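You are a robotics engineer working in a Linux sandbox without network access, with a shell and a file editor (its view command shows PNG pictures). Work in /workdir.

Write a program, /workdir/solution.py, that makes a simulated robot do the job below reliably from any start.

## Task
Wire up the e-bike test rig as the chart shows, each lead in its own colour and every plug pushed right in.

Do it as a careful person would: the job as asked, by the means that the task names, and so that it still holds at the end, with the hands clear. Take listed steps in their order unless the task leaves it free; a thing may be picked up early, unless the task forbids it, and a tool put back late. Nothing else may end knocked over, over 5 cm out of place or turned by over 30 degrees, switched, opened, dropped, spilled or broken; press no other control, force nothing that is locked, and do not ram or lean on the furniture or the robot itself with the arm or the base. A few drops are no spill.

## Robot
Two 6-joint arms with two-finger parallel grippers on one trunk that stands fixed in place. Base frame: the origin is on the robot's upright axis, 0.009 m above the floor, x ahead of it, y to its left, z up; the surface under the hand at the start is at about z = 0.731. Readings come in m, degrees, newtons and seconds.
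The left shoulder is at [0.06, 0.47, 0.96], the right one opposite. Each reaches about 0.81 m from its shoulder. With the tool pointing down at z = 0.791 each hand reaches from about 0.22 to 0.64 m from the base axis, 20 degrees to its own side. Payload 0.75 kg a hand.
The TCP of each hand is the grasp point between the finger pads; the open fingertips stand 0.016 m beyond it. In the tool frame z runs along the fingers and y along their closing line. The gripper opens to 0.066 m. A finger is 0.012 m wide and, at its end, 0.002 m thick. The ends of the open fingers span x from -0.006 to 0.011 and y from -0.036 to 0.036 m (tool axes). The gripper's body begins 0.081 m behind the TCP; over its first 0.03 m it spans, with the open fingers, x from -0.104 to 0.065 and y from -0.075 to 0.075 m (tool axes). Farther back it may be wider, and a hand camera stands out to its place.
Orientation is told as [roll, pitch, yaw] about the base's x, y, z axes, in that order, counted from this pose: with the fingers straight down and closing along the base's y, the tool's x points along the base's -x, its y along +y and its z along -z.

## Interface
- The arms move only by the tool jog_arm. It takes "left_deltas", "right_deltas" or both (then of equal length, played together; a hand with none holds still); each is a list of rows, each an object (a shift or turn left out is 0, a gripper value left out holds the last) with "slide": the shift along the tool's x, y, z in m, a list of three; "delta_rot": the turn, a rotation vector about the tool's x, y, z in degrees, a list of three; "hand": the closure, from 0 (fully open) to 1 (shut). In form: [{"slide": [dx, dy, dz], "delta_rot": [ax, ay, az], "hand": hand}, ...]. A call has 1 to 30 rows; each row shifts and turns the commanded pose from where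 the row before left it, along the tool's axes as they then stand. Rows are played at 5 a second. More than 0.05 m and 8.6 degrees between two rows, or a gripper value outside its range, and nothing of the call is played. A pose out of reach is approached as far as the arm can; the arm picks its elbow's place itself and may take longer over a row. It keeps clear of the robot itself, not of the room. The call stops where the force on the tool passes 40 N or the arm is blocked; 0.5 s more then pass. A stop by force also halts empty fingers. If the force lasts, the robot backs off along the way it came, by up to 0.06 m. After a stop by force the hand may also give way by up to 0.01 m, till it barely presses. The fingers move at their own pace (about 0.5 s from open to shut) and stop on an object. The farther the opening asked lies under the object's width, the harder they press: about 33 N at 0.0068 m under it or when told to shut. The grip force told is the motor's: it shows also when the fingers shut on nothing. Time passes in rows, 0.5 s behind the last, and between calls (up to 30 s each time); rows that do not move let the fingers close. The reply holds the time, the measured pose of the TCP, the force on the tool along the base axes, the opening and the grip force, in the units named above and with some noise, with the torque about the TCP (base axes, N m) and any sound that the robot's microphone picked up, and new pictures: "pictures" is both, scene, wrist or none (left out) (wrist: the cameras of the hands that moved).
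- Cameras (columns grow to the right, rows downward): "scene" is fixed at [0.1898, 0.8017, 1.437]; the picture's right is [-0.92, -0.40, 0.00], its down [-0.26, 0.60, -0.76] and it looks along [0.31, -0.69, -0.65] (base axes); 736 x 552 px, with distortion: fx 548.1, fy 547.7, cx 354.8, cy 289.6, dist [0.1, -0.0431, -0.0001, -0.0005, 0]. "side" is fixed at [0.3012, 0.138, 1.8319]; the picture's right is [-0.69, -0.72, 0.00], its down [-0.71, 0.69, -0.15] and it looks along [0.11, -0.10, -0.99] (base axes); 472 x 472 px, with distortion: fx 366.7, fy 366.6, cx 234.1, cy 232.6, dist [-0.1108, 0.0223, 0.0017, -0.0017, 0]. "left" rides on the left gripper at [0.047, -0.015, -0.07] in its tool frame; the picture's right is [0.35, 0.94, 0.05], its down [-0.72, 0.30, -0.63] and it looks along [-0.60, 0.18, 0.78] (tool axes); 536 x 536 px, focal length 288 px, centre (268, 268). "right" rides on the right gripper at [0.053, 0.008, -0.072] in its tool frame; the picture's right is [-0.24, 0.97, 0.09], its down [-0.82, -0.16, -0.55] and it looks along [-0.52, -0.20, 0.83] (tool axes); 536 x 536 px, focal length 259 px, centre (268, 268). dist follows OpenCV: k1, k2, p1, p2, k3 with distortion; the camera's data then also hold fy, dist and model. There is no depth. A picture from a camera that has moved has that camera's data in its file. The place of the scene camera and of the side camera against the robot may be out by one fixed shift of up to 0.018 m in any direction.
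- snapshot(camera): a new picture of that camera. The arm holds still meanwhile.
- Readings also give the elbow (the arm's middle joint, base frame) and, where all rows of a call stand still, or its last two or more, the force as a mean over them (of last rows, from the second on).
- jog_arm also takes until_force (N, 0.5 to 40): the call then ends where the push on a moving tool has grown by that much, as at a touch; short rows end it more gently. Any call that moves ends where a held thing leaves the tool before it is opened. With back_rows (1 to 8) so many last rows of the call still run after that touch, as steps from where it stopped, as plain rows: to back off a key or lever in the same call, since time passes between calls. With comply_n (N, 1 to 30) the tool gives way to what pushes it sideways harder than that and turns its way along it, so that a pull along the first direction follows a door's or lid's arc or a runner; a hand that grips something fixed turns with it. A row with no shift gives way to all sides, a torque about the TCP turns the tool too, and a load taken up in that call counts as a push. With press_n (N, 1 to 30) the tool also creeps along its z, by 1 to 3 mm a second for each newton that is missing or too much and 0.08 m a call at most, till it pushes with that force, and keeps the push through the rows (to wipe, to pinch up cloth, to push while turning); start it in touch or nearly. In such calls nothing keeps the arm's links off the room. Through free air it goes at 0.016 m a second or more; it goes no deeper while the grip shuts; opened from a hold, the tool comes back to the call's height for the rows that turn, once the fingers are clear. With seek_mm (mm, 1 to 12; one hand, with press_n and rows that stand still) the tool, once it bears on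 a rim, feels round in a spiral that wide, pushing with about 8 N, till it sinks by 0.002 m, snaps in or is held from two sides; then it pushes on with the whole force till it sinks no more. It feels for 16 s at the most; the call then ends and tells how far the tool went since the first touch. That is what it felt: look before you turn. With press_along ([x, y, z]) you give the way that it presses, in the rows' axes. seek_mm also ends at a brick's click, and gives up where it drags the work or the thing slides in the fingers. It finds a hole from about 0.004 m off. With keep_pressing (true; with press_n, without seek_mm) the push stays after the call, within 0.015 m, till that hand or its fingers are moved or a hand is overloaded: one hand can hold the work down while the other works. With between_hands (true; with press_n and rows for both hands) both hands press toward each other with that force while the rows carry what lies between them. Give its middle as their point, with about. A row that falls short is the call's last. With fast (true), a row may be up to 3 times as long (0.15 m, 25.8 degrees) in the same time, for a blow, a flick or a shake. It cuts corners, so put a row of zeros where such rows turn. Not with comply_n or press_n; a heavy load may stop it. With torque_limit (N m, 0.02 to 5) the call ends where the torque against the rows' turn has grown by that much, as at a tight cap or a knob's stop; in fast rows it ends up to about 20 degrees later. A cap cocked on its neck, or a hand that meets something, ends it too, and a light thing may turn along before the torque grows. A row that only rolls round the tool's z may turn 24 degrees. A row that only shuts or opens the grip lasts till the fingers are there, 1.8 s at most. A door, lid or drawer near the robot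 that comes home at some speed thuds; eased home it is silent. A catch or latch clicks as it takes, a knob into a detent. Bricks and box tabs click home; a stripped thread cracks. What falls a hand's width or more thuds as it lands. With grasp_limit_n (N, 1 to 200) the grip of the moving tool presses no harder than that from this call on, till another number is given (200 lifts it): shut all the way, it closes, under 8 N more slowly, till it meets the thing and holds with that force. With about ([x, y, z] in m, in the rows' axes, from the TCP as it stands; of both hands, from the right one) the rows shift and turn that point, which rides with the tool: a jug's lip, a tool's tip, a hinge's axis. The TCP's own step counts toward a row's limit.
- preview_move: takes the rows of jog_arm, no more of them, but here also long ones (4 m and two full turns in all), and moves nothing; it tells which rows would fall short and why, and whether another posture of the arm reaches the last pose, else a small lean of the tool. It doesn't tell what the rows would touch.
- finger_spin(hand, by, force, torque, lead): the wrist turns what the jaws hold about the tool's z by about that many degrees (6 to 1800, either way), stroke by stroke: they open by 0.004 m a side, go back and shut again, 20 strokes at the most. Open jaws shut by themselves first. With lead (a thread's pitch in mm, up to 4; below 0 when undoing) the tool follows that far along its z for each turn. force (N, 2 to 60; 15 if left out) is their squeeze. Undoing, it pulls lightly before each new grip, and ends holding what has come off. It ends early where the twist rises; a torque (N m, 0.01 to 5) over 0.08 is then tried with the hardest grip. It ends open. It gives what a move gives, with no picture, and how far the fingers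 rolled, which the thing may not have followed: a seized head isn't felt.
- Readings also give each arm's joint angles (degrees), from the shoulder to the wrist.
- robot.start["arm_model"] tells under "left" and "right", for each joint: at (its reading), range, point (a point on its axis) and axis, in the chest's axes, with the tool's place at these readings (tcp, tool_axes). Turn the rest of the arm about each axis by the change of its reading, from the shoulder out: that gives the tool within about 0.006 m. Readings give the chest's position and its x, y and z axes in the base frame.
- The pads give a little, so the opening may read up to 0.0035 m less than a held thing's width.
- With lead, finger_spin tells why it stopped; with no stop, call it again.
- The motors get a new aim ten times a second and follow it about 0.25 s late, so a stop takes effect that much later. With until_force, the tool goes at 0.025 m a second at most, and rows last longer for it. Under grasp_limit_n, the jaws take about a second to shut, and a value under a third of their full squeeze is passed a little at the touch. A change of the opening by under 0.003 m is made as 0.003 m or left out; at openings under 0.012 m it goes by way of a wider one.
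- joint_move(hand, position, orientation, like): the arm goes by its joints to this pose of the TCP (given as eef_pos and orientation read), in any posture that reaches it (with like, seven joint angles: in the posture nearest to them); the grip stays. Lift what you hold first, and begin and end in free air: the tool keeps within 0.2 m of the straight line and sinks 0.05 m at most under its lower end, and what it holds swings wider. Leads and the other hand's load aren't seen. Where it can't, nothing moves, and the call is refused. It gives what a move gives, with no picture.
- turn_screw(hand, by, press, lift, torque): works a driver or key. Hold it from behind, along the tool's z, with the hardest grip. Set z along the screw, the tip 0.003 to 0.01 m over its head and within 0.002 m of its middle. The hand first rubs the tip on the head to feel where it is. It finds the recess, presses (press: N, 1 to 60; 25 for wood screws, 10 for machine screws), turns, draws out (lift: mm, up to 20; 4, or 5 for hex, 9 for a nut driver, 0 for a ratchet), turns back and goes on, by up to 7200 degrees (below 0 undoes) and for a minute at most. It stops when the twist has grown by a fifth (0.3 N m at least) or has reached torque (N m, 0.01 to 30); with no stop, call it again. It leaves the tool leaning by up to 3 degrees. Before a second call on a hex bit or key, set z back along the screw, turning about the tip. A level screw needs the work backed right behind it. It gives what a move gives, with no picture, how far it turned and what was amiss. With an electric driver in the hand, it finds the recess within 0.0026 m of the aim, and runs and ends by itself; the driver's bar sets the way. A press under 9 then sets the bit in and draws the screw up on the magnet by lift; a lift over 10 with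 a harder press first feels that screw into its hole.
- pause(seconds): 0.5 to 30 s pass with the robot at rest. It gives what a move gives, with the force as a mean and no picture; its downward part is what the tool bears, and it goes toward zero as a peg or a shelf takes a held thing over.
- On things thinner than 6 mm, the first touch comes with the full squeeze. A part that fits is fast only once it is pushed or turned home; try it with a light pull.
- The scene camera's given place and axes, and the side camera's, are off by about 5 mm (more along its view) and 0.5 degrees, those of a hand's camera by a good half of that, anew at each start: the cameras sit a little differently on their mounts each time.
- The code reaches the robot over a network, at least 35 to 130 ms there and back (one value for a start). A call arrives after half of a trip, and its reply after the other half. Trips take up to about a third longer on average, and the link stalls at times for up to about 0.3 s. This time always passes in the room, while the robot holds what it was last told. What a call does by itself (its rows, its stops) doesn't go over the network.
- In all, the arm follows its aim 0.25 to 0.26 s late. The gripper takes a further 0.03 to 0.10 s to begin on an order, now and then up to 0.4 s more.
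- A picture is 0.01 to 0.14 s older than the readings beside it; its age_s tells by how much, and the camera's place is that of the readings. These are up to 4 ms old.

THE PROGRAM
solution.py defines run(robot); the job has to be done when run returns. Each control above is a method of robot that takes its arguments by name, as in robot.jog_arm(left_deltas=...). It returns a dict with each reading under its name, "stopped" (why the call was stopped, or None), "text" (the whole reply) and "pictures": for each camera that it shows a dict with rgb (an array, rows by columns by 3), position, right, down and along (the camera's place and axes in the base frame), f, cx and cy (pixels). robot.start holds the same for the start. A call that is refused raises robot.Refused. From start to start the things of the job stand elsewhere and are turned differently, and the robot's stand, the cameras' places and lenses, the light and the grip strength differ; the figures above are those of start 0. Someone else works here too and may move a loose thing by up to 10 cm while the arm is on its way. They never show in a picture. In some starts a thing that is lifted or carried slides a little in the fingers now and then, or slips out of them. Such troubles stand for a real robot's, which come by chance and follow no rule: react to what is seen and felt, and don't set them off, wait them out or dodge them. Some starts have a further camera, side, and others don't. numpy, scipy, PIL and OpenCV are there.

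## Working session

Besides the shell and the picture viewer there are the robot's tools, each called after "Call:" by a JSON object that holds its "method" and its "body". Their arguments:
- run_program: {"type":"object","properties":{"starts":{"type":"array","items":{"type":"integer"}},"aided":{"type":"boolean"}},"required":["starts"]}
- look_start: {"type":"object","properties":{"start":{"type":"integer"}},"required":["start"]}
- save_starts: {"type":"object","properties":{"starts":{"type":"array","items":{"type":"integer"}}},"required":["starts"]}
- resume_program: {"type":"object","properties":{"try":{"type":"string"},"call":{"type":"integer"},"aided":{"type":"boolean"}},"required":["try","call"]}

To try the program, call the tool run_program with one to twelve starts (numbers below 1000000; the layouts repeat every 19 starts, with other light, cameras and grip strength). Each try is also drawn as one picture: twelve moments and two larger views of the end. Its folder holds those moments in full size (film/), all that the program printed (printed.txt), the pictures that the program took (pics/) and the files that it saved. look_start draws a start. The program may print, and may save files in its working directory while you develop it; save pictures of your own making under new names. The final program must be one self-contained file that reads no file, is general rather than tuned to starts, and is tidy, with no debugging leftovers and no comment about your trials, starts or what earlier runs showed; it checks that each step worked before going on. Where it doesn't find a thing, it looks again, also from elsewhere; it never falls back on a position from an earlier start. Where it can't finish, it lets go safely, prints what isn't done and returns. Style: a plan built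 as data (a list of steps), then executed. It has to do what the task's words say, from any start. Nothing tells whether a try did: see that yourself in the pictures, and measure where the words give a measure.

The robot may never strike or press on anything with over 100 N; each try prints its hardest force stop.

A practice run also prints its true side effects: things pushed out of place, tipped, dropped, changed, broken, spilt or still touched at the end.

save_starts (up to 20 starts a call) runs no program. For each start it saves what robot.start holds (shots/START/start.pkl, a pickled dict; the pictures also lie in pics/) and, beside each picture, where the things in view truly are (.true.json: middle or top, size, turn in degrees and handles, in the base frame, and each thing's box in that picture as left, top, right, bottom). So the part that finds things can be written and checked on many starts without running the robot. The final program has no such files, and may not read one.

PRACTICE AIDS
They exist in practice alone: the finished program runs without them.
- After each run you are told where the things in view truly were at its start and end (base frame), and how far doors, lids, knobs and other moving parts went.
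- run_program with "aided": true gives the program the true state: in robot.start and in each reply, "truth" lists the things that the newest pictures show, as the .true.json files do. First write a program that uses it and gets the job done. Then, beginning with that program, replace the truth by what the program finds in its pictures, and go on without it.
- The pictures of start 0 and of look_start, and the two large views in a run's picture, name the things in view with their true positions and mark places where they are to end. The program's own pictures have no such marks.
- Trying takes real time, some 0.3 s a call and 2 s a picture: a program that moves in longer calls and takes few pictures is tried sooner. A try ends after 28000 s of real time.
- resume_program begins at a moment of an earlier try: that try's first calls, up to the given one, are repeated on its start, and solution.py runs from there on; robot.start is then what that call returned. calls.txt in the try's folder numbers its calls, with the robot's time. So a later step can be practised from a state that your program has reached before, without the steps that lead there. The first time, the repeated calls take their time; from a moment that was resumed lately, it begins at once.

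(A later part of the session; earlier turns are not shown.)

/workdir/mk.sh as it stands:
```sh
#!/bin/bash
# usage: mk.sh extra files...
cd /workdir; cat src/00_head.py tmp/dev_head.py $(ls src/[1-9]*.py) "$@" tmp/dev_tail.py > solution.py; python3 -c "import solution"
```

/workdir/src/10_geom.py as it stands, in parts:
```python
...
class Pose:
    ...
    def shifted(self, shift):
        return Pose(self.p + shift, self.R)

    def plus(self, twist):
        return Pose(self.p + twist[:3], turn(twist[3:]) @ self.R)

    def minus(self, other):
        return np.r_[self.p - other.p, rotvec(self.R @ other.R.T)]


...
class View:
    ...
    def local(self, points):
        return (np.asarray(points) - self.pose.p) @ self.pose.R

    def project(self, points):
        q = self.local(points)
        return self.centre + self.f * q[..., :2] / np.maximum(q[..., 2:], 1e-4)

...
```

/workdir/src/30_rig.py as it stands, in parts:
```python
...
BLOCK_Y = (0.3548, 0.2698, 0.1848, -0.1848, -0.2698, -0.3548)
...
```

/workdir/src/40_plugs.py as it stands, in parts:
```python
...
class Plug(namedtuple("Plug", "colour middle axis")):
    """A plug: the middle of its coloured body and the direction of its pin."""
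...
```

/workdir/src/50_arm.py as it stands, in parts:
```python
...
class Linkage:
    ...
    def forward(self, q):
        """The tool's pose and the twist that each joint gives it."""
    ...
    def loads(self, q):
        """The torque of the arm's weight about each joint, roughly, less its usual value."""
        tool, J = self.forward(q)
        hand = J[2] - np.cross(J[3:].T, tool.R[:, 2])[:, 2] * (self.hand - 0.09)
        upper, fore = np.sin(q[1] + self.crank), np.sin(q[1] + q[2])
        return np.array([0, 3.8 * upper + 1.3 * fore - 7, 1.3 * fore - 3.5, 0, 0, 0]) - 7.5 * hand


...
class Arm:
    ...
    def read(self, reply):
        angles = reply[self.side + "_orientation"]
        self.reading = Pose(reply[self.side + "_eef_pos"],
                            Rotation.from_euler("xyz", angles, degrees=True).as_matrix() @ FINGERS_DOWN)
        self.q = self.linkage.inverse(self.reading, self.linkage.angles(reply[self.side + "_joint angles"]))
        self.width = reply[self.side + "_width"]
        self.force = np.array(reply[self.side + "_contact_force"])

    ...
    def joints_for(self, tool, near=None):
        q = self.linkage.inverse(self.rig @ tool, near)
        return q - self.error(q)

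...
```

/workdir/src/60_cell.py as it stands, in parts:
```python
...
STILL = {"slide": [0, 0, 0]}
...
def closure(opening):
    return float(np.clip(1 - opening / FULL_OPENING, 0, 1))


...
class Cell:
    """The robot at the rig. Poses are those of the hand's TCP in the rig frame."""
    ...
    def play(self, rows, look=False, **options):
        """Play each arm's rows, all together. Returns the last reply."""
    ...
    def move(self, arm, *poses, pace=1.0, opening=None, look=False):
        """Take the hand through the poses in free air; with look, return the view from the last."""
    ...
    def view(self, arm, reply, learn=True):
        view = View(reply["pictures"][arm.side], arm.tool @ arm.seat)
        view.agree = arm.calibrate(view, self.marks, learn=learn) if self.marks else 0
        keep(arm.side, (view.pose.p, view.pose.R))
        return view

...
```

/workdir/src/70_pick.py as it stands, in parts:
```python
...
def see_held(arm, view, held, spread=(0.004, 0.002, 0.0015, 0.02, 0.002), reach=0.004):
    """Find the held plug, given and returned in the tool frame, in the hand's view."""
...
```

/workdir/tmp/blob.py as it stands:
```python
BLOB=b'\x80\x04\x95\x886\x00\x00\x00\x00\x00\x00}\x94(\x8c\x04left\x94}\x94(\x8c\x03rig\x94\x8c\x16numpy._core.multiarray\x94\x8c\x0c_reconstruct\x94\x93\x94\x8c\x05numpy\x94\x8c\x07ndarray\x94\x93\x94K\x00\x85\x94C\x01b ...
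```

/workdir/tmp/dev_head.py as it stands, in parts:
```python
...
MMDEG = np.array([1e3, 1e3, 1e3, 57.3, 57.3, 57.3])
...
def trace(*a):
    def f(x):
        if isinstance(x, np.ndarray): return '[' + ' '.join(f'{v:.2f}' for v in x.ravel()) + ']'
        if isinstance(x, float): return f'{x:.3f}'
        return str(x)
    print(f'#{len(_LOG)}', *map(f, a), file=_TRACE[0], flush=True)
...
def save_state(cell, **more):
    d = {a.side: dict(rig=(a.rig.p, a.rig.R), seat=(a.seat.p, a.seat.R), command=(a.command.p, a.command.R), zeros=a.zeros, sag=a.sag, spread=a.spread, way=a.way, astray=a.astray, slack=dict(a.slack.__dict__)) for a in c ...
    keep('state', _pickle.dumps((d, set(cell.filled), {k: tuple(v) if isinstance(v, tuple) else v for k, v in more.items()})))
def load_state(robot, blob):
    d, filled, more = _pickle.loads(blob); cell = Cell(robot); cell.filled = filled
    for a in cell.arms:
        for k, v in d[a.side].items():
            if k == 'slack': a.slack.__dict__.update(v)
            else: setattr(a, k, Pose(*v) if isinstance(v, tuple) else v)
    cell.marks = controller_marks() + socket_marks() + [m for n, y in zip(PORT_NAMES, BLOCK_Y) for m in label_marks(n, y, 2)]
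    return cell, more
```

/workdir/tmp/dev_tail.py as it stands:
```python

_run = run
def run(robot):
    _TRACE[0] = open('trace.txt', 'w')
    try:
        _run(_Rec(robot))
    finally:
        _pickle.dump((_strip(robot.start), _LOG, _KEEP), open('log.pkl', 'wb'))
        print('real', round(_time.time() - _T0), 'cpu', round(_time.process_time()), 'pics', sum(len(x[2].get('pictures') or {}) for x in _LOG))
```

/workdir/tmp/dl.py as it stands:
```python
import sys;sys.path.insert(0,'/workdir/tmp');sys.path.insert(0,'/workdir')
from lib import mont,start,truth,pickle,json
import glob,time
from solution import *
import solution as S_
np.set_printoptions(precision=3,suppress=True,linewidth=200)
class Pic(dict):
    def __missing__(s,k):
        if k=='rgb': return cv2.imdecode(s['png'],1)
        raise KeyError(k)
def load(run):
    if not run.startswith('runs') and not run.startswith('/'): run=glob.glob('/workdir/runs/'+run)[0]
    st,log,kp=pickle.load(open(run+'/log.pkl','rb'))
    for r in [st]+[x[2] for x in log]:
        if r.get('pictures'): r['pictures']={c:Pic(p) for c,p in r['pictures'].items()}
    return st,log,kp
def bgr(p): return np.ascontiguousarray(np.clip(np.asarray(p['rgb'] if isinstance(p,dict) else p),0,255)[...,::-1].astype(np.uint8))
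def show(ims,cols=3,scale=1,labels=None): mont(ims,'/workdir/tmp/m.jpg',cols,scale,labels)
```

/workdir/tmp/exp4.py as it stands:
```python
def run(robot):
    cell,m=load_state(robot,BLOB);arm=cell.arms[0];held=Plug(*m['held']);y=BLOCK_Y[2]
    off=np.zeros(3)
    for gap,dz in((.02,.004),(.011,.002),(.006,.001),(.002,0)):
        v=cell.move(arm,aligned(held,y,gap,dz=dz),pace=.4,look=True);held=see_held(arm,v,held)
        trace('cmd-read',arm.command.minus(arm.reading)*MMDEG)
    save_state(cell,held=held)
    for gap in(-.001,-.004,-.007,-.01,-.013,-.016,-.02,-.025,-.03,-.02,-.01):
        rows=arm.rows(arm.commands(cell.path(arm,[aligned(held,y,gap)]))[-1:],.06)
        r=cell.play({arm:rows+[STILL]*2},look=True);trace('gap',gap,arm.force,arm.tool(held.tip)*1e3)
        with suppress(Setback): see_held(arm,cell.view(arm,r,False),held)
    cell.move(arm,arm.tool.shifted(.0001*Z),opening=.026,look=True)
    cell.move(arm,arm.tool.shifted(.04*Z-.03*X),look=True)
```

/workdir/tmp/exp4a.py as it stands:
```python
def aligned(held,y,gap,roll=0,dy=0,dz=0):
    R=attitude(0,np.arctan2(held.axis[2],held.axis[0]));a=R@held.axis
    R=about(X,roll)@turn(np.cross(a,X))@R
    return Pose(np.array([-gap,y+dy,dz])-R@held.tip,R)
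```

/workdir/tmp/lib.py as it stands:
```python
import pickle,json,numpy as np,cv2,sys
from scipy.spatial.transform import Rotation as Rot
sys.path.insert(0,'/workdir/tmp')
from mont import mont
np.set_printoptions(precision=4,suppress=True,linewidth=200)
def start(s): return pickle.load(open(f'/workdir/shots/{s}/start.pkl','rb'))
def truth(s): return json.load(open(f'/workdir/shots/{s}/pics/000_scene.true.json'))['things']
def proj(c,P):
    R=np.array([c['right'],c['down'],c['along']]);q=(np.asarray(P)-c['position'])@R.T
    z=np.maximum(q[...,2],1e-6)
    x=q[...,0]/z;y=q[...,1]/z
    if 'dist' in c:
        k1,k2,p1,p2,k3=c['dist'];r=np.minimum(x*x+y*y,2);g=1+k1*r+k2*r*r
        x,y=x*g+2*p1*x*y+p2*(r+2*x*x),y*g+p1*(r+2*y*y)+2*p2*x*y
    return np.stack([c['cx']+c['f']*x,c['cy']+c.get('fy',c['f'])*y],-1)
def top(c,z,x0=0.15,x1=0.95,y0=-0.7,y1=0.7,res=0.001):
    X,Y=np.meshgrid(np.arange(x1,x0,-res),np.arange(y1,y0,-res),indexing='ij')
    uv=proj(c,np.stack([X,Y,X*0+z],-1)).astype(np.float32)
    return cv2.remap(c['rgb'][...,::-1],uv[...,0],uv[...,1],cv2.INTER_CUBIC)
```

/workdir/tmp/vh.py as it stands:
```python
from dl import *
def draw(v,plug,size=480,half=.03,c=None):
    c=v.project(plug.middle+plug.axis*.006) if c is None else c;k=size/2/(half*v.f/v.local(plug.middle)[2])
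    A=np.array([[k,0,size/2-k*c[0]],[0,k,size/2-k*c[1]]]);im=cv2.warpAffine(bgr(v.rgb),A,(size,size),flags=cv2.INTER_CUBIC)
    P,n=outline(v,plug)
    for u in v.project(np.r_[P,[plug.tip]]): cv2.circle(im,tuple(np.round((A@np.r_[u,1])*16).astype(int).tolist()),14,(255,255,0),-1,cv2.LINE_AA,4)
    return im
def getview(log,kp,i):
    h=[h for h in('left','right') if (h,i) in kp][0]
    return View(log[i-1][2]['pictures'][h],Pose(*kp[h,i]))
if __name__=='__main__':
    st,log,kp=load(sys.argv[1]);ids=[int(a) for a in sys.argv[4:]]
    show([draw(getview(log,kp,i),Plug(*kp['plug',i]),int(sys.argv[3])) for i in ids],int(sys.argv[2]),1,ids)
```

View /workdir/start0/pics/000_scene.png

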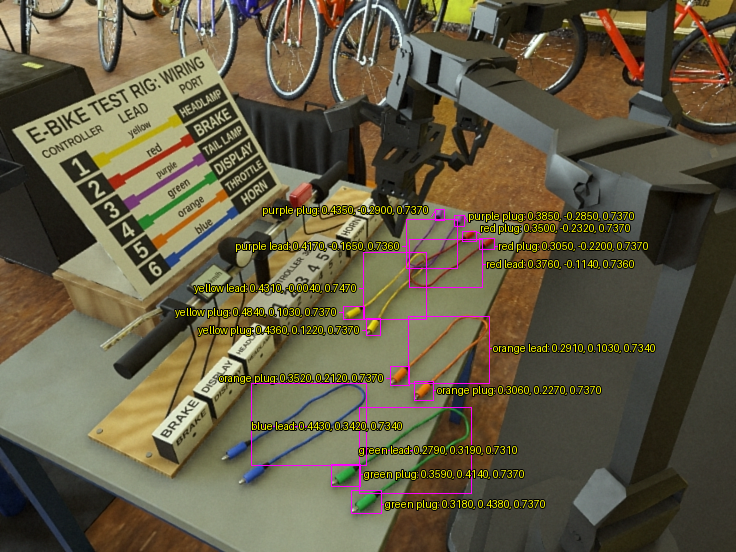

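```bash
cd /workdir && python3 - <<'E'
s=open('tmp/dev_head.py').read()
s=s.replace("""    d, filled, more = _pickle.loads(blob); cell = Cell(robot); cell.filled = filled
""","""    d, filled, more = _pickle.loads(blob)
    robot.start = dict(robot.start); robot.start['pictures'] = {s: dict(position=[0, 0, 0], right=X, down=Y, along=Z) for s in ('left', 'right')}
    cell = Cell(robot); cell.filled = filled
""")
open('tmp/dev_head.py','w').write(s)
E
./mk.sh tmp/blob.py tmp/exp4a.py tmp/exp4.py
```

```text
(no output)
```

Call:
{"method": "resume_program", "body": {"try": "009_start0", "call": 15}}

```text
start 0: the program ran to its end; ended at 54 s after 17 calls; force stops 0; side effects: none; picture: runs/011_start0/film.png
truly, at the start (base frame, m): yellow lead middle [0.431, -0.004, 0.747]; yellow plug middle [0.436, 0.122, 0.737], turned -4.0 degrees; yellow plug middle [0.484, 0.103, 0.737], turned -26.0 degrees; red lead middle [0.376, -0.114, 0.736]; red plug middle [0.305, -0.22, 0.737], turned 156.0 degrees; red plug middle [0.35, -0.232, 0.737], turned 158.0 degrees; purple lead middle [0.417, -0.165, 0.736]; purple plug middle [0.385, -0.285, 0.737], turned 173.0 degrees; purple plug middle [0.435, -0.29, 0.737], turned -1.0 degrees; green lead middle [0.279, 0.319, 0.731]; green plug middle [0.318, 0.438, 0.737], turned -30.0 degrees; green plug middle [0.359, 0.414, 0.737], turned -30.0 degrees; orange lead middle [0.291, 0.103, 0.734]; orange plug middle [0.306, 0.227, 0.737], turned -18.0 degrees; orange plug middle [0.352, 0.212, 0.737], turned -14.0 degrees; blue lead middle [0.443, 0.342, 0.734]
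truly, at the end (base frame, m): yellow lead middle [0.431, -0.004, 0.747]; yellow plug middle [0.436, 0.122, 0.737], turned -4.0 degrees; yellow plug middle [0.484, 0.103, 0.737], turned -26.0 degrees; red lead middle [0.376, -0.114, 0.736]; red plug middle [0.305, -0.22, 0.737], turned 156.0 degrees; red plug middle [0.35, -0.232, 0.737], turned 158.0 degrees; purple lead middle [0.417, -0.165, 0.736]; purple plug middle [0.385, -0.285, 0.737], turned 173.0 degrees; purple plug middle [0.435, -0.29, 0.737], turned -1.0 degrees; green lead middle [0.382, 0.29, 0.737]; green plug middle [0.322, 0.445, 0.738], turned 1.0 degrees; green plug middle [0.549, 0.288, 0.754], turned -30.0 degrees; orange lead middle [0.291, 0.103, 0.734]; orange plug middle [0.306, 0.227, 0.738], turned -18.0 degrees; orange plug middle [0.351, 0.212, 0.738], turned -18.0 degrees; blue lead middle [0.443, 0.342, 0.734]
real 43 cpu 2 pics 17
```

```bash
cd /workdir && cat runs/011_start0/trace.txt; cd tmp && python3 vh.py '011*' 4 400 1 2 3 4 5 6 7 8 9 10 11 13
```

```text
#1 slack left lead [-0.20 -0.21 -0.97 0.21 0.25 -0.24] way ++--++ miss [1.79 0.66 1.86 -0.67 -0.37 0.24]
#1 cal left 7 [-0.86 0.24 0.70 -0.08 -0.49 -0.11] 1.812
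#1 held 0.956 [3.45 -0.09 9.71] [50.62 0.25 26.84] tip [-18.58 185.76 7.59] [-0.06 0.75] w 11.500
#1 cmd-read [5.92 -3.84 6.50 -0.30 -0.98 -0.05]
#2 slack left lead [0.03 -0.16 -0.96 0.10 0.29 -0.11] way 0+--++ miss [1.39 -1.06 1.37 -0.41 -0.38 -0.08]
#2 cal left 8 [-0.13 0.85 -0.14 0.01 -0.30 0.07] 1.046
#2 held 0.956 [3.38 -0.19 9.36] [50.62 0.35 26.84] tip [-9.24 184.54 3.69] [-0.13 0.63] w 11.500
#2 cmd-read [6.16 -1.86 5.97 -0.25 -0.86 0.14]
#3 slack left lead [-0.02 -0.26 -0.75 0.39 0.01 -0.63] way 0+--++ miss [1.28 -0.08 0.54 -0.05 -0.08 -0.16]
#3 cal left 9 [-0.20 0.29 -0.29 -0.05 -0.18 0.03] 0.396
#3 held 1.000 [3.27 -0.15 9.55] [50.62 0.24 26.84] tip [-4.61 184.98 1.29] [-0.02 0.23] w 11.500
#3 cmd-read [5.76 -2.21 6.21 -0.44 -1.01 0.27]
#4 slack left lead [0.11 -0.40 -0.62 0.18 0.06 0.08] way 0+--++ miss [1.34 -1.03 0.11 -0.21 -0.14 0.19]
#4 cal left 10 [-0.13 0.40 -0.05 0.07 -0.13 0.03] 0.322
#4 held 0.978 [3.21 -0.14 9.55] [50.62 0.21 26.84] tip [-0.53 184.43 0.15] [0.24 0.26] w 11.500
#4 cmd-read [5.51 -0.96 6.76 -0.22 -0.95 -0.07]
#5 gap -0.001 [-5.40 1.70 2.10] [1.44 184.22 0.26]
#5 cal left 10 [0.24 -0.13 0.10 0.04 0.28 0.06] 0.067
#5 held 1.000 [3.24 -0.15 9.51] [50.62 0.09 26.85] tip [1.28 184.25 0.28] [0.36 -0.19] w 11.500
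#6 gap -0.004 [-11.30 4.60 6.20] [1.89 184.01 -0.19]
#6 cal left 10 [0.11 -0.08 0.21 0.07 0.27 0.10] 0.068
#6 held 0.978 [3.23 -0.14 9.55] [50.62 0.21 26.85] tip [1.63 184.06 -0.10] [0.34 -0.47] w 11.500
#7 gap -0.007 [-14.50 3.80 7.10] [2.13 183.94 -1.80]
#7 cal left 9 [-0.19 0.10 0.39 -0.03 0.10 0.01] 0.020
#7 held 0.978 [2.95 -0.07 9.51] [50.62 0.63 26.84] tip [1.54 183.75 -1.53] [0.00 -0.69] w 11.500
#8 gap -0.010 [-15.40 4.70 5.00] [2.76 183.94 -5.29]
#8 cal left 9 [0.00 0.44 0.15 -0.05 0.13 -0.02] 0.029
#8 held 0.778 [1.51 0.42 10.29] [50.57 2.69 26.80] tip [1.35 182.69 -6.60] [-2.23 -1.22] w 11.500
#9 gap -0.013 [-13.40 4.80 1.70] [5.54 184.55 -6.86]
#9 cal left 9 [0.21 0.22 0.12 -0.04 0.17 0.03] 0.029
#9 held 0.795 [2.82 -0.28 7.96] [50.47 4.68 26.72] tip [4.38 182.98 -5.54] [-4.31 -1.24] w 11.300
#10 gap -0.016 [-18.10 5.60 4.40] [5.87 184.68 -7.21]
#10 cal left 9 [0.05 0.35 0.19 -0.07 0.13 -0.01] 0.026
#10 held 0.773 [-0.66 1.15 12.22] [50.42 5.34 26.69] tip [3.38 181.47 -11.16] [-4.84 -1.49] w 11.100
#11 gap -0.020 [-20.30 6.00 4.50] [7.30 184.82 -9.67]
#11 cal left 8 [-0.26 0.26 0.37 -0.08 0.02 -0.01] 0.021
#11 held 0.721 [1.82 0.32 9.30] [50.29 6.78 26.60] tip [5.53 181.73 -9.67] [-6.11 -1.85] w 11.100
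#12 gap -0.025 [-22.40 6.90 3.10] [9.96 184.82 -12.71]
#12 cal left 9 [-0.28 0.32 0.19 -0.10 0.11 0.01] 0.029
#12 held 0.432 [0.09 1.07 10.73] [50.14 8.19 26.48] tip [7.02 180.43 -14.93] [-7.38 -2.42] w 11.100
#13 gap -0.030 [-26.50 8.00 4.30] [12.40 184.87 -15.35]
#13 cal left 9 [-0.28 0.34 0.37 -0.15 0.04 0.04] 0.041
#13 held 0.238 [-2.58 2.19 13.61] [50.36 6.27 26.60] tip [8.49 180.12 -21.09] [-5.21 -2.86] w 11.100
#14 gap -0.020 [-1.90 -0.60 -0.90] [12.83 184.74 -14.96]
#14 cal left 9 [0.22 0.23 -0.04 -0.12 0.18 0.01] 0.040
#14 held 0.279 [-2.80 2.38 13.76] [50.47 4.81 26.70] tip [9.15 180.40 -21.47] [-4.84 -1.75] w 11.100
#15 gap -0.010 [4.50 -2.50 -2.40] [8.65 186.41 -11.66]
#15 cal left 8 [0.18 -0.00 -0.14 -0.21 0.04 0.03] 0.038
#15 held 0.209 [-2.44 2.33 12.80] [50.44 5.05 26.70] tip [5.11 181.65 -17.23] [-5.26 -0.96] w 11.100
#16 slack left lead [-0.19 -0.50 -0.13 -0.26 -0.07 0.23] way 000000 miss [1.10 0.10 0.30 0.28 -0.29 -0.37]
#16 cal left 9 [0.10 0.03 -0.05 -0.10 0.05 0.03] 0.133
#17 slack left lead [0.01 -1.81 0.17 -0.58 0.18 0.62] way --+-+0 miss [-0.89 -0.80 -8.84 0.47 0.56 -0.13]
#17 cal left 7 [-0.17 0.24 -0.00 0.02 0.02 0.00] 0.082
```

View /workdir/tmp/m.jpg

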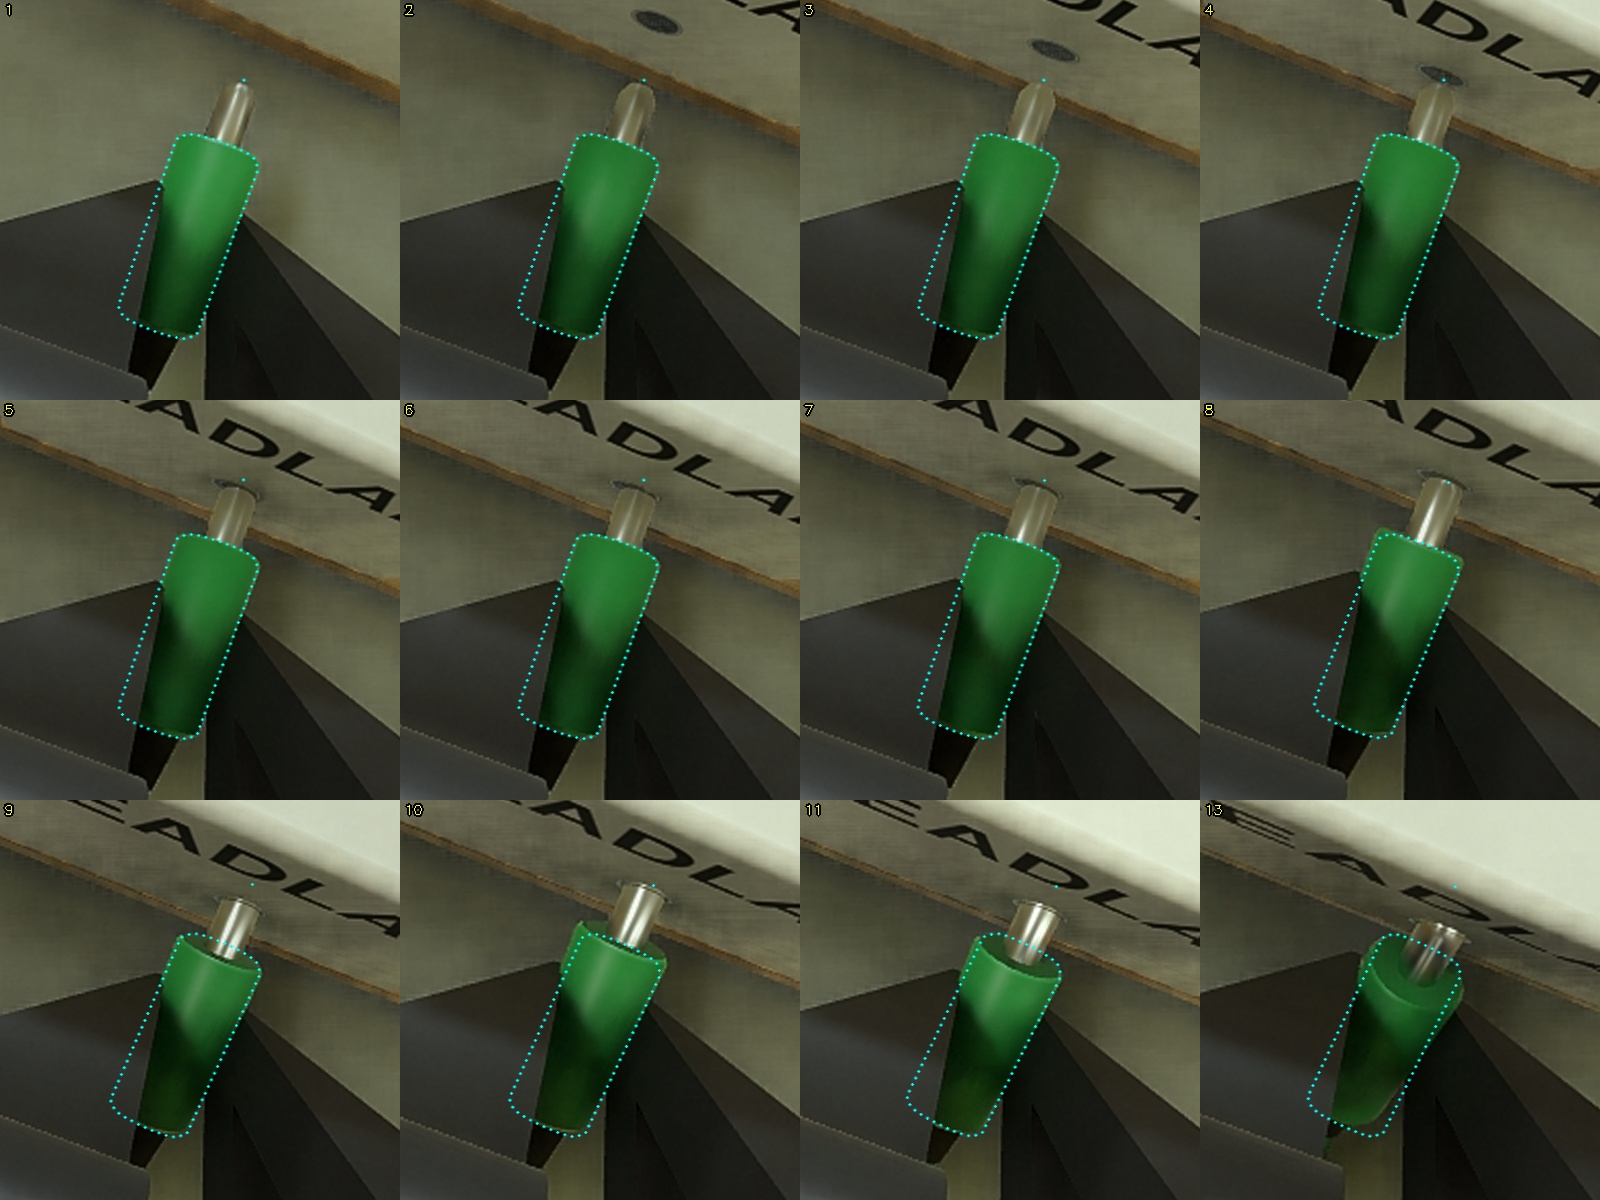

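```bash
cd /workdir/tmp && cat > vz.py <<'E'
from vh import *
st,log,kp=load(sys.argv[1]);ids=[int(a) for a in sys.argv[5:]];y=float(sys.argv[4]);size=int(sys.argv[3]);ims=[]
for i in ids:
    v=getview(log,kp,i);c3=np.array([-.004,y,0]);c=v.project(c3);k=size/2/(.013*v.f/v.local(c3)[2])
    A=np.array([[k,0,size/2-k*c[0]],[0,k,size/2-k*c[1]]]);im=cv2.warpAffine(bgr(v.rgb*1.6),A,(size,size),flags=cv2.INTER_CUBIC)
    t=np.linspace(0,6.28,24)
    for u in v.project(np.c_[0*t,y+.0032*np.cos(t),.0032*np.sin(t)]): cv2.circle(im,tuple(np.round((A@np.r_[u,1])*16).astype(int).tolist()),14,(255,255,0),-1,cv2.LINE_AA,4)
    ims.append(im);print(i,v.pose.p*1e3)
show(ims,int(sys.argv[2]),1,ids)
E
python3 vz.py '011*' 4 400 .1848 3 4 5 6 7 8 9 10 11 12 16 17
```

```text
3 [-29.201 203.222  89.003]
4 [-25.274 202.664  87.878]
5 [-22.784 202.274  88.188]
6 [-22.043 201.941  88.   ]
7 [-21.55  201.864  86.743]
8 [-19.895 201.86   83.307]
9 [-16.877 202.407  81.681]
10 [-16.308 202.469  81.542]
11 [-14.483 202.324  79.469]
12 [-11.126 202.061  76.494]
16 [-13.155 203.47   77.296]
17 [-43.287 202.064 108.473]
```

View /workdir/tmp/m.jpg

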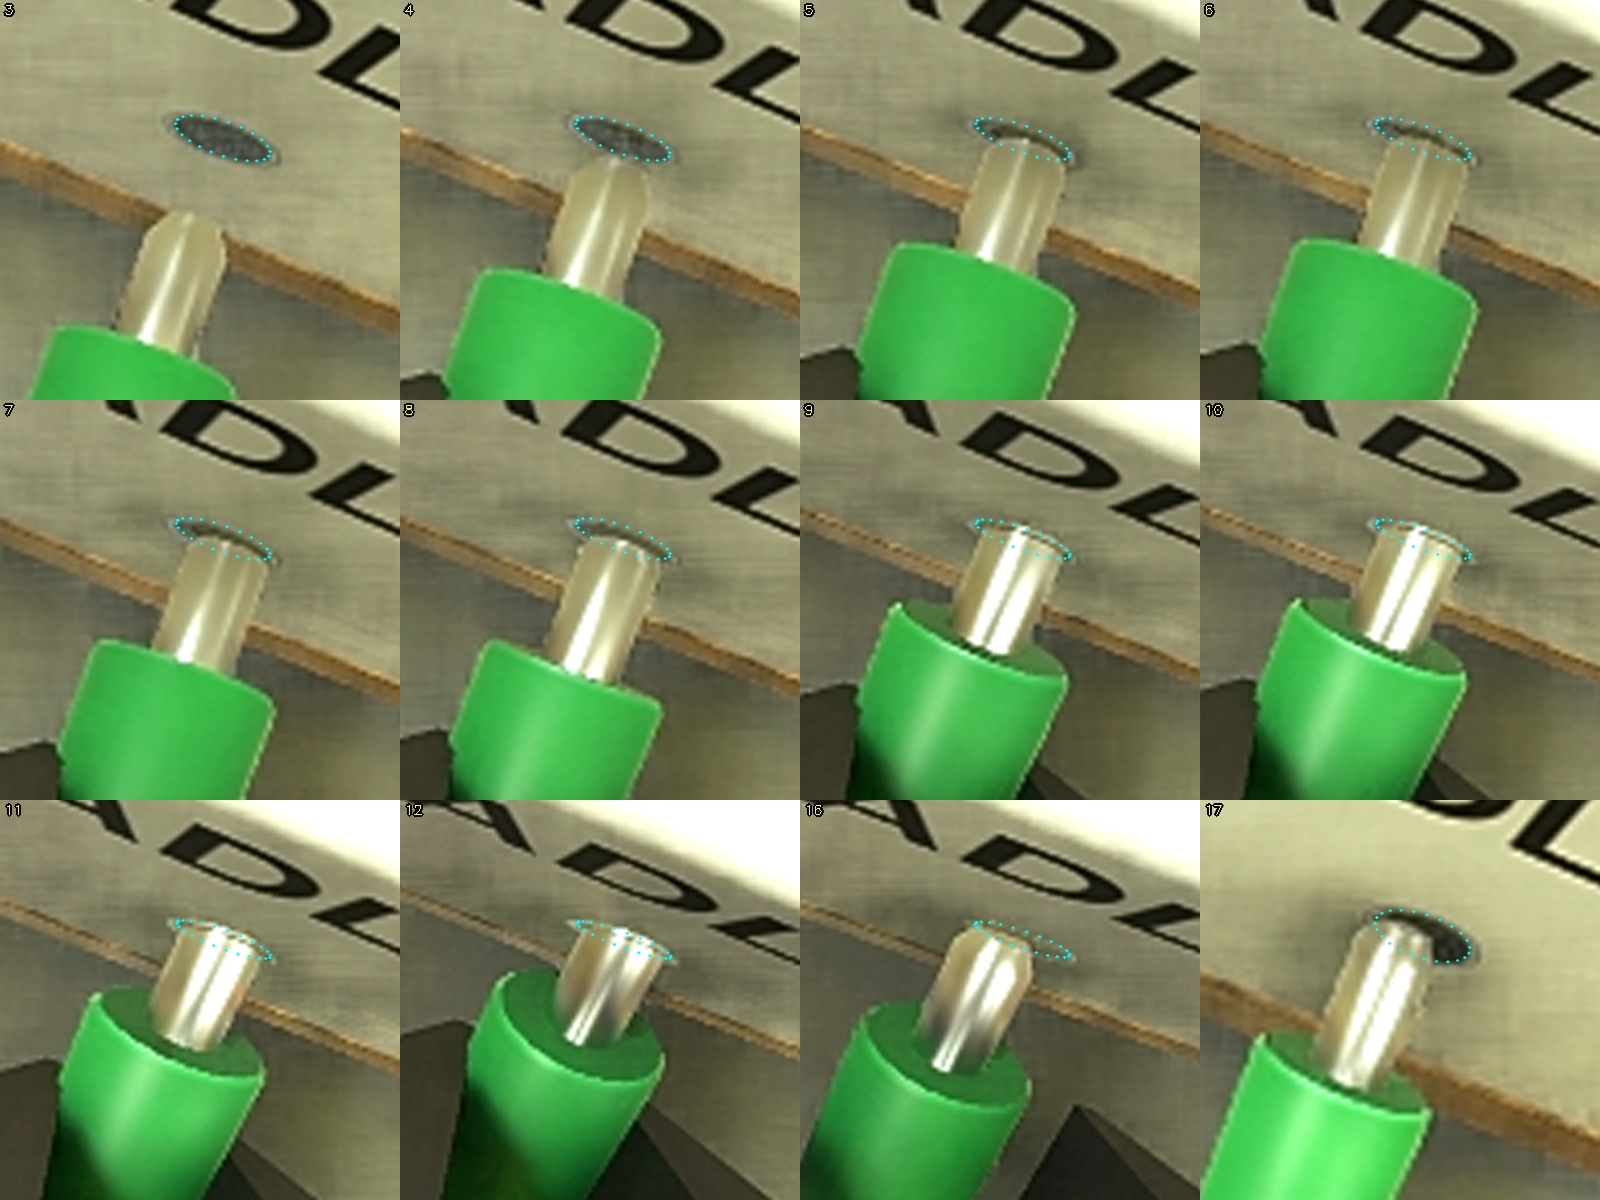

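```bash
cd /workdir
cat > tmp/exp5.py <<'E'
STIFF=np.array([45,265,235,80,170,50.])
def give(arm,point,force):
    tool,J=arm.linkage.forward(arm.q);f=arm.rig.R@force
    return J@(J.T@np.r_[f,np.cross(tool.R@point,f)]/STIFF)
def run(robot):
    cell,m=load_state(robot,BLOB);arm=cell.arms[0];held=Plug(*m['held']);y=BLOCK_Y[2]
    for gap,dz in((.02,.004),(.011,.002),(.006,.001),(.003,0)):
        v=cell.move(arm,aligned(held,y,gap,dz=dz),pace=.4,look=gap!=.011)
        if v: held=see_held(arm,v,held)
        trace('cmd-read',arm.command.minus(arm.reading)*MMDEG,arm.force)
    save_state(cell,held=held)
    off=arm.command.minus(arm.reading);F=0;ref=arm.tool(held.tip)[0]
    for i in range(36):
        s=arm.tool(held.tip)[0];lag=ref-s
        if lag>.0004: F+=1.5
        ref=min(ref+.001,s+.001)
        want=arm.linkage.forward(arm.joints_for(aligned(held,y,-ref),arm.q))[0]
        err=(y*Y-arm.tool(held.middle))*(0,1,1)
        off[:3]+=.5*arm.rig.R@err
        rows=arm.rows([want.plus(off+give(arm,held.tip,F*X))],.1)
        look=i%4==3
        r=cell.play({arm:rows+[STILL]*(2 if look else 0)},look=look);trace('F',F,'ref',ref*1e3,arm.force,arm.tool(held.tip)*1e3,arm.tool(held.middle)*1e3,'off',off[:3]*1e3)
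        if look:
            with suppress(Setback): see_held(arm,cell.view(arm,r,False),held)
        if F>=30: break
    want=arm.reading
    r=cell.play({arm:arm.rows([want.plus(off*(0,0,1,0,0,0))],.2)+[STILL,{'hand':closure(.026)},STILL]},look=True);cell.view(arm,r,False);trace(arm.force,arm.tool(held.tip)*1e3)
    cell.move(arm,arm.tool.shifted(.04*Z-.01*X),look=True)
E
./mk.sh tmp/blob.py tmp/exp4a.py tmp/exp5.py
```

```text
(no output)
```

Call:
{"method": "resume_program", "body": {"try": "009_start0", "call": 15}}

```text
start 0: the program crashed; ended at 64 s after 37 calls; force stops 1, the hardest at 40 N; side effects: rig green lead b is still touched; picture: runs/012_start0/film.png
truly, at the start (base frame, m): yellow lead middle [0.431, -0.004, 0.747]; yellow plug middle [0.436, 0.122, 0.737], turned -4.0 degrees; yellow plug middle [0.484, 0.103, 0.737], turned -26.0 degrees; red lead middle [0.376, -0.114, 0.736]; red plug middle [0.305, -0.22, 0.737], turned 156.0 degrees; red plug middle [0.35, -0.232, 0.737], turned 158.0 degrees; purple lead middle [0.417, -0.165, 0.736]; purple plug middle [0.385, -0.285, 0.737], turned 173.0 degrees; purple plug middle [0.435, -0.29, 0.737], turned -1.0 degrees; green lead middle [0.279, 0.319, 0.731]; green plug middle [0.318, 0.438, 0.737], turned -30.0 degrees; green plug middle [0.359, 0.414, 0.737], turned -30.0 degrees; orange lead middle [0.291, 0.103, 0.734]; orange plug middle [0.306, 0.227, 0.737], turned -18.0 degrees; orange plug middle [0.352, 0.212, 0.737], turned -14.0 degrees; blue lead middle [0.443, 0.342, 0.734]
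truly, at the end (base frame, m): yellow lead middle [0.431, -0.004, 0.747]; yellow plug middle [0.436, 0.122, 0.737], turned -4.0 degrees; yellow plug middle [0.484, 0.103, 0.737], turned -26.0 degrees; red lead middle [0.376, -0.114, 0.736]; red plug middle [0.305, -0.22, 0.737], turned 156.0 degrees; red plug middle [0.35, -0.232, 0.737], turned 158.0 degrees; purple lead middle [0.417, -0.165, 0.736]; purple plug middle [0.385, -0.285, 0.737], turned 173.0 degrees; purple plug middle [0.435, -0.29, 0.737], turned -1.0 degrees; green lead middle [0.383, 0.292, 0.745]; green plug middle [0.321, 0.445, 0.738], turned 1.0 degrees; green plug middle [0.555, 0.287, 0.765], turned -93.0 degrees; orange lead middle [0.291, 0.103, 0.734]; orange plug middle [0.306, 0.227, 0.738], turned -18.0 degrees; orange plug middle [0.352, 0.212, 0.738], turned 162.0 degrees; blue lead middle [0.443, 0.342, 0.734]
real 49 cpu 2 pics 11
Traceback (most recent call last):
  File "solution.py", line 1146, in run
    _run(_Rec(robot))
    ~~~~^^^^^^^^^^^^^
  File "solution.py", line 1134, in run
    r=cell.play({arm:rows+[STILL]*(2 if look else 0)},look=look);trace('F',F,'ref',ref*1e3,arm.force,arm.tool(held.tip)*1e3,arm.tool(held.middle)*1e3,'off',off[:3]*1e3)
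  File "solution.py", line 931, in play
    raise Setback(f"a move was cut short ({reply['stopped'] or 'out of reach'})")
<run_path>.Setback: a move was cut short (stopped in row 1 (left hand): the force on the tool passed its limit at 40 N (the readings are from after the stop); the commanded pose is now the measured one)
```

```bash
cd /workdir && grep -v "cal left" runs/012_start0/trace.txt
```

```text
#1 slack left lead [-0.06 -0.18 -0.94 0.75 0.36 -1.00] way ++--++ miss [1.49 -1.24 2.26 -0.76 -0.37 -0.21]
#1 held 0.956 [3.42 -0.21 9.08] [50.62 0.34 26.84] tip [-18.65 184.36 7.56] [-0.46 0.73] w 11.500
#1 cmd-read [6.22 -1.94 6.10 -0.21 -0.97 0.39] [-4.20 1.70 1.30]
#2 slack left lead [0.07 -0.27 -0.74 0.62 -0.12 -0.61] way 0+--++ miss [0.79 -1.44 0.50 -0.24 -0.06 -0.14]
#2 cmd-read [6.43 -1.75 6.42 -0.38 -1.16 0.12] [-3.50 1.80 1.00]
#3 slack left lead [0.01 -0.25 -0.83 0.51 0.01 -0.43] way ++--++ miss [0.35 -0.28 0.27 -0.12 -0.07 -0.07]
#3 held 1.000 [3.31 -0.23 9.13] [50.62 0.23 26.84] tip [-5.43 184.82 1.53] [0.03 0.29] w 11.500
#3 cmd-read [6.46 -2.14 6.62 -0.30 -1.12 0.02] [-5.10 1.40 1.20]
#4 slack left lead [0.10 -0.34 -0.67 0.25 -0.03 0.02] way 0+--++ miss [0.84 -1.11 0.34 -0.11 -0.16 0.05]
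#4 held 0.978 [3.29 -0.20 9.20] [50.62 0.22 26.84] tip [-1.87 183.86 0.47] [0.07 0.32] w 11.500
#4 cmd-read [5.81 -1.34 6.53 -0.26 -1.01 -0.10] [-3.70 1.50 1.00]
#5 F 0 ref -1.052 [-3.40 1.50 0.50] [-0.79 185.19 -0.70] [-24.74 185.23 -0.66] off [5.84 -0.80 6.35]
#6 F 0 ref -0.052 [-4.20 1.20 1.00] [0.22 185.30 0.03] [-23.73 185.33 0.06] off [5.83 -1.02 6.68]
#7 F 0 ref 0.948 [-4.90 1.70 1.80] [0.93 185.50 -0.26] [-23.02 185.49 -0.23] off [5.82 -1.28 6.65]
#8 F 0 ref 1.925 [-5.80 1.30 0.70] [1.04 185.58 -0.36] [-22.91 185.58 -0.25] off [5.80 -1.63 6.76]
#8 held 1.000 [3.35 -0.22 9.13] [50.62 0.13 26.84] tip [1.02 185.45 -0.27] [0.09 -0.31] w 11.500
#9 F 1.500 ref 2.041 [-6.50 1.80 2.20] [1.35 185.28 -0.46] [-22.60 185.39 -0.35] off [5.79 -2.02 6.89]
#10 F 3.000 ref 2.351 [-7.40 1.40 1.00] [2.26 185.20 0.07] [-21.69 185.20 0.11] off [5.77 -2.31 7.06]
#11 F 3.000 ref 3.264 [-7.80 1.30 1.40] [2.27 185.10 0.08] [-21.68 185.10 0.11] off [5.76 -2.51 7.01]
#12 F 4.500 ref 3.270 [-13.40 2.40 2.20] [2.48 185.16 -0.08] [-21.47 185.16 -0.00] off [5.76 -2.66 6.96]
#12 held 1.000 [3.33 -0.22 9.11] [50.62 0.10 26.84] tip [2.13 185.55 0.18] [0.10 -0.30] w 11.500
#13 F 6.000 ref 3.475 [-14.90 3.40 3.70] [2.61 185.03 -0.11] [-21.34 184.93 -0.00] off [5.75 -2.84 6.96]
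#14 F 7.500 ref 3.614 [-17.90 2.70 4.40] [2.63 184.96 -0.16] [-21.32 184.87 -0.01] off [5.75 -2.91 6.96]
#15 F 9.000 ref 3.629 [-18.70 3.70 5.40] [2.74 185.06 -0.21] [-21.21 184.93 -0.02] off [5.75 -2.94 6.96]
#16 F 10.500 ref 3.737 [-22.30 3.60 5.20] [2.51 185.16 -0.53] [-21.44 185.09 -0.34] off [5.74 -3.01 6.97]
#16 held 0.978 [3.32 -0.23 9.08] [50.62 -0.03 26.84] tip [2.15 185.57 0.25] [0.48 -0.66] w 11.500
#17 F 12.000 ref 3.510 [-25.90 4.70 6.60] [2.61 185.13 -0.48] [-21.34 185.04 -0.25] off [5.74 -3.16 7.14]
#18 F 13.500 ref 3.612 [-17.20 0.20 2.00] [5.12 185.07 0.79] [-18.83 185.00 0.85] off [5.73 -3.28 7.27]
#19 F 13.500 ref 4.612 [-20.30 2.20 2.00] [5.53 185.09 0.80] [-18.42 185.04 0.86] off [5.73 -3.38 6.84]
#20 F 13.500 ref 5.612 [-21.50 3.20 4.30] [5.72 185.05 0.55] [-18.23 185.00 0.58] off [5.72 -3.50 6.41]
#20 held 1.000 [3.26 -0.21 9.10] [50.62 0.25 26.84] tip [5.39 185.08 1.12] [0.07 -0.23] w 11.500
#21 F 13.500 ref 6.612 [-23.60 3.30 5.00] [6.03 184.97 0.56] [-17.92 184.92 0.58] off [5.72 -3.59 6.12]
#22 F 15.000 ref 7.032 [-20.60 0.60 2.40] [8.26 185.07 0.55] [-15.69 184.95 0.61] off [5.72 -3.66 5.83]
#23 !! 51.500 heard: snap
#23 F 15.000 ref 8.032 [-20.40 2.60 3.90] [9.60 184.84 0.74] [-14.35 184.63 0.76] off [5.71 -3.73 5.53]
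#24 F 15.000 ref 9.032 [-22.00 2.30 3.60] [10.60 184.96 0.41] [-13.35 184.76 0.39] off [5.72 -3.65 5.15]
#24 held 1.000 [3.22 -0.19 9.13] [50.62 0.27 26.84] tip [10.05 185.10 1.16] [0.44 -0.07] w 11.500
#25 F 15.000 ref 10.032 [-26.30 4.30 5.80] [10.79 184.93 0.41] [-13.16 184.77 0.39] off [5.72 -3.63 4.96]
#26 F 15.000 ref 11.032 [-28.30 5.00 8.10] [11.31 185.15 -0.08] [-12.64 184.99 -0.03] off [5.72 -3.61 4.76]
#27 F 15.000 ref 12.032 [-28.70 5.90 8.40] [11.63 185.05 -0.18] [-12.32 184.91 -0.12] off [5.71 -3.71 4.78]
#28 F 16.500 ref 12.628 [-29.90 4.20 9.10] [12.84 184.89 -0.56] [-11.11 184.79 -0.50] off [5.71 -3.76 4.84]
#28 held 1.000 [1.67 -0.23 7.57] [50.62 0.33 26.84] tip [10.06 185.12 0.99] [0.13 -0.27] w 11.500
#29 F 16.500 ref 13.628 [-30.20 4.30 7.80] [14.14 184.97 -0.64] [-9.81 184.88 -0.59] off [5.71 -3.76 5.09]
#30 F 16.500 ref 14.628 [-29.50 4.50 7.40] [14.24 184.93 -0.64] [-9.71 184.88 -0.59] off [5.71 -3.80 5.38]
#31 F 16.500 ref 15.238 [-29.60 5.00 6.80] [15.35 185.16 -0.73] [-8.59 185.06 -0.59] off [5.71 -3.84 5.67]
#32 F 16.500 ref 16.238 [-29.90 4.70 5.30] [15.56 185.12 -0.78] [-8.39 185.02 -0.61] off [5.70 -3.97 5.97]
#32 held 0.951 [-0.50 -0.07 6.36] [50.62 0.59 26.84] tip [10.11 184.87 0.42] [-0.12 -0.57] w 11.500
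#33 F 18.000 ref 16.563 [-29.40 4.50 6.50] [16.48 185.17 -1.32] [-7.47 185.03 -1.10] off [5.70 -4.08 6.27]
#34 F 18.000 ref 17.479 [-30.50 4.00 5.20] [16.56 185.06 -1.27] [-7.39 184.98 -1.10] off [5.69 -4.20 6.82]
#35 F 19.500 ref 17.564 [-31.00 4.90 2.50] [17.06 185.25 -1.07] [-6.89 185.20 -0.82] off [5.69 -4.28 7.37]
#36 F 21.000 ref 18.060 [-39.80 4.10 6.90] [17.48 185.28 -1.32] [-6.47 185.27 -1.02] off [5.68 -4.49 7.78]
#36 held 0.348 [3.32 0.15 9.15] [50.62 -0.06 26.84] tip [16.82 184.93 -0.59] [0.29 -0.74] w 11.500
#37 !! 64.400 stops so far: 1, the hardest at 40 N stopped in row 1 (left hand): the force on the tool passed its limit at 40 N (the readings are from after the stop); the commanded pose is now the measured one
```

```bash
cd /workdir
ls runs/012_start0 runs/012_start0/film; cd tmp; python3 - <<'E'
from dl import *
st,log,kp=load('012*')
print(log[22][2]['text']);print(log[22][2].keys())
import glob
f=sorted(glob.glob('/workdir/runs/012_start0/film/*'))
show([cv2.imread(x) for x in f[-2:]]+[bgr(log[23][2]['pictures']['left']),bgr(log[31][2]['pictures']['left'])],2,1)
E
```

```text
runs/012_start0:
calls.txt
film
film.png
log.pkl
pics
printed.txt
solution.py
trace.txt

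runs/012_start0/film:
00_26s.png
01_32s.png
02_32s.png
03_38s.png
04_43s.png
05_43s.png
06_49s.png
07_49s.png
08_54s.png
09_60s.png
10_60s.png
11_64s.png
time: 51.5
left_eef_pos: [0.5483, 0.2959, 0.7725]
left_orientation: [1.9, 25.7, -177.1]
left_contact_force: [-20.4, 2.6, 3.9]
left_wrist_torque: [-0.03, 0.18, 0.06]
left_width: 0.0115
left_finger_force: 33.0
left_joint angles: [23.2, 36.4, 0.0, 99.1, -25.2, 22.2, -132.8]
left_elbow: [0.268, 0.3809, 1.166]
right_eef_pos: [0.3562, -0.4311, 0.9742]
right_orientation: [-0.4, 1.1, -0.1]
right_contact_force: [3.8, 0.7, -0.6]
right_wrist_torque: [0.0, -0.1, -0.01]
right_width: 0.0659
right_finger_force: 0.0
right_joint angles: [7.6, -8.1, 0.0, 115.8, -0.3, 73.4, 7.8]
right_elbow: [0.0769, -0.4682, 1.2651]
left joints allow a turn about the tool's z of: [40.0, -310.0]
chest position: [-0.0003, 0.0, 0.96]
chest axes: [[1.0, 0.0, 0.0004], [0.0, 1.0, 0.0], [-0.0004, 0.0, 1.0]]
heard: snap
dict_keys(['stopped', 'text', 'time', 'left_eef_pos', 'left_orientation', 'left_contact_force', 'left_wrist_torque', 'left_width', 'left_finger_force', 'left_joint angles', 'left_elbow', 'right_eef_pos', 'right_orientation', 'right_contact_force', 'right_wrist_torque', 'right_width', 'right_finger_force', 'right_joint angles', 'right_elbow', "left joints allow a turn about the tool's z of", 'chest position', 'chest axes', 'heard', 'pictures'])
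```

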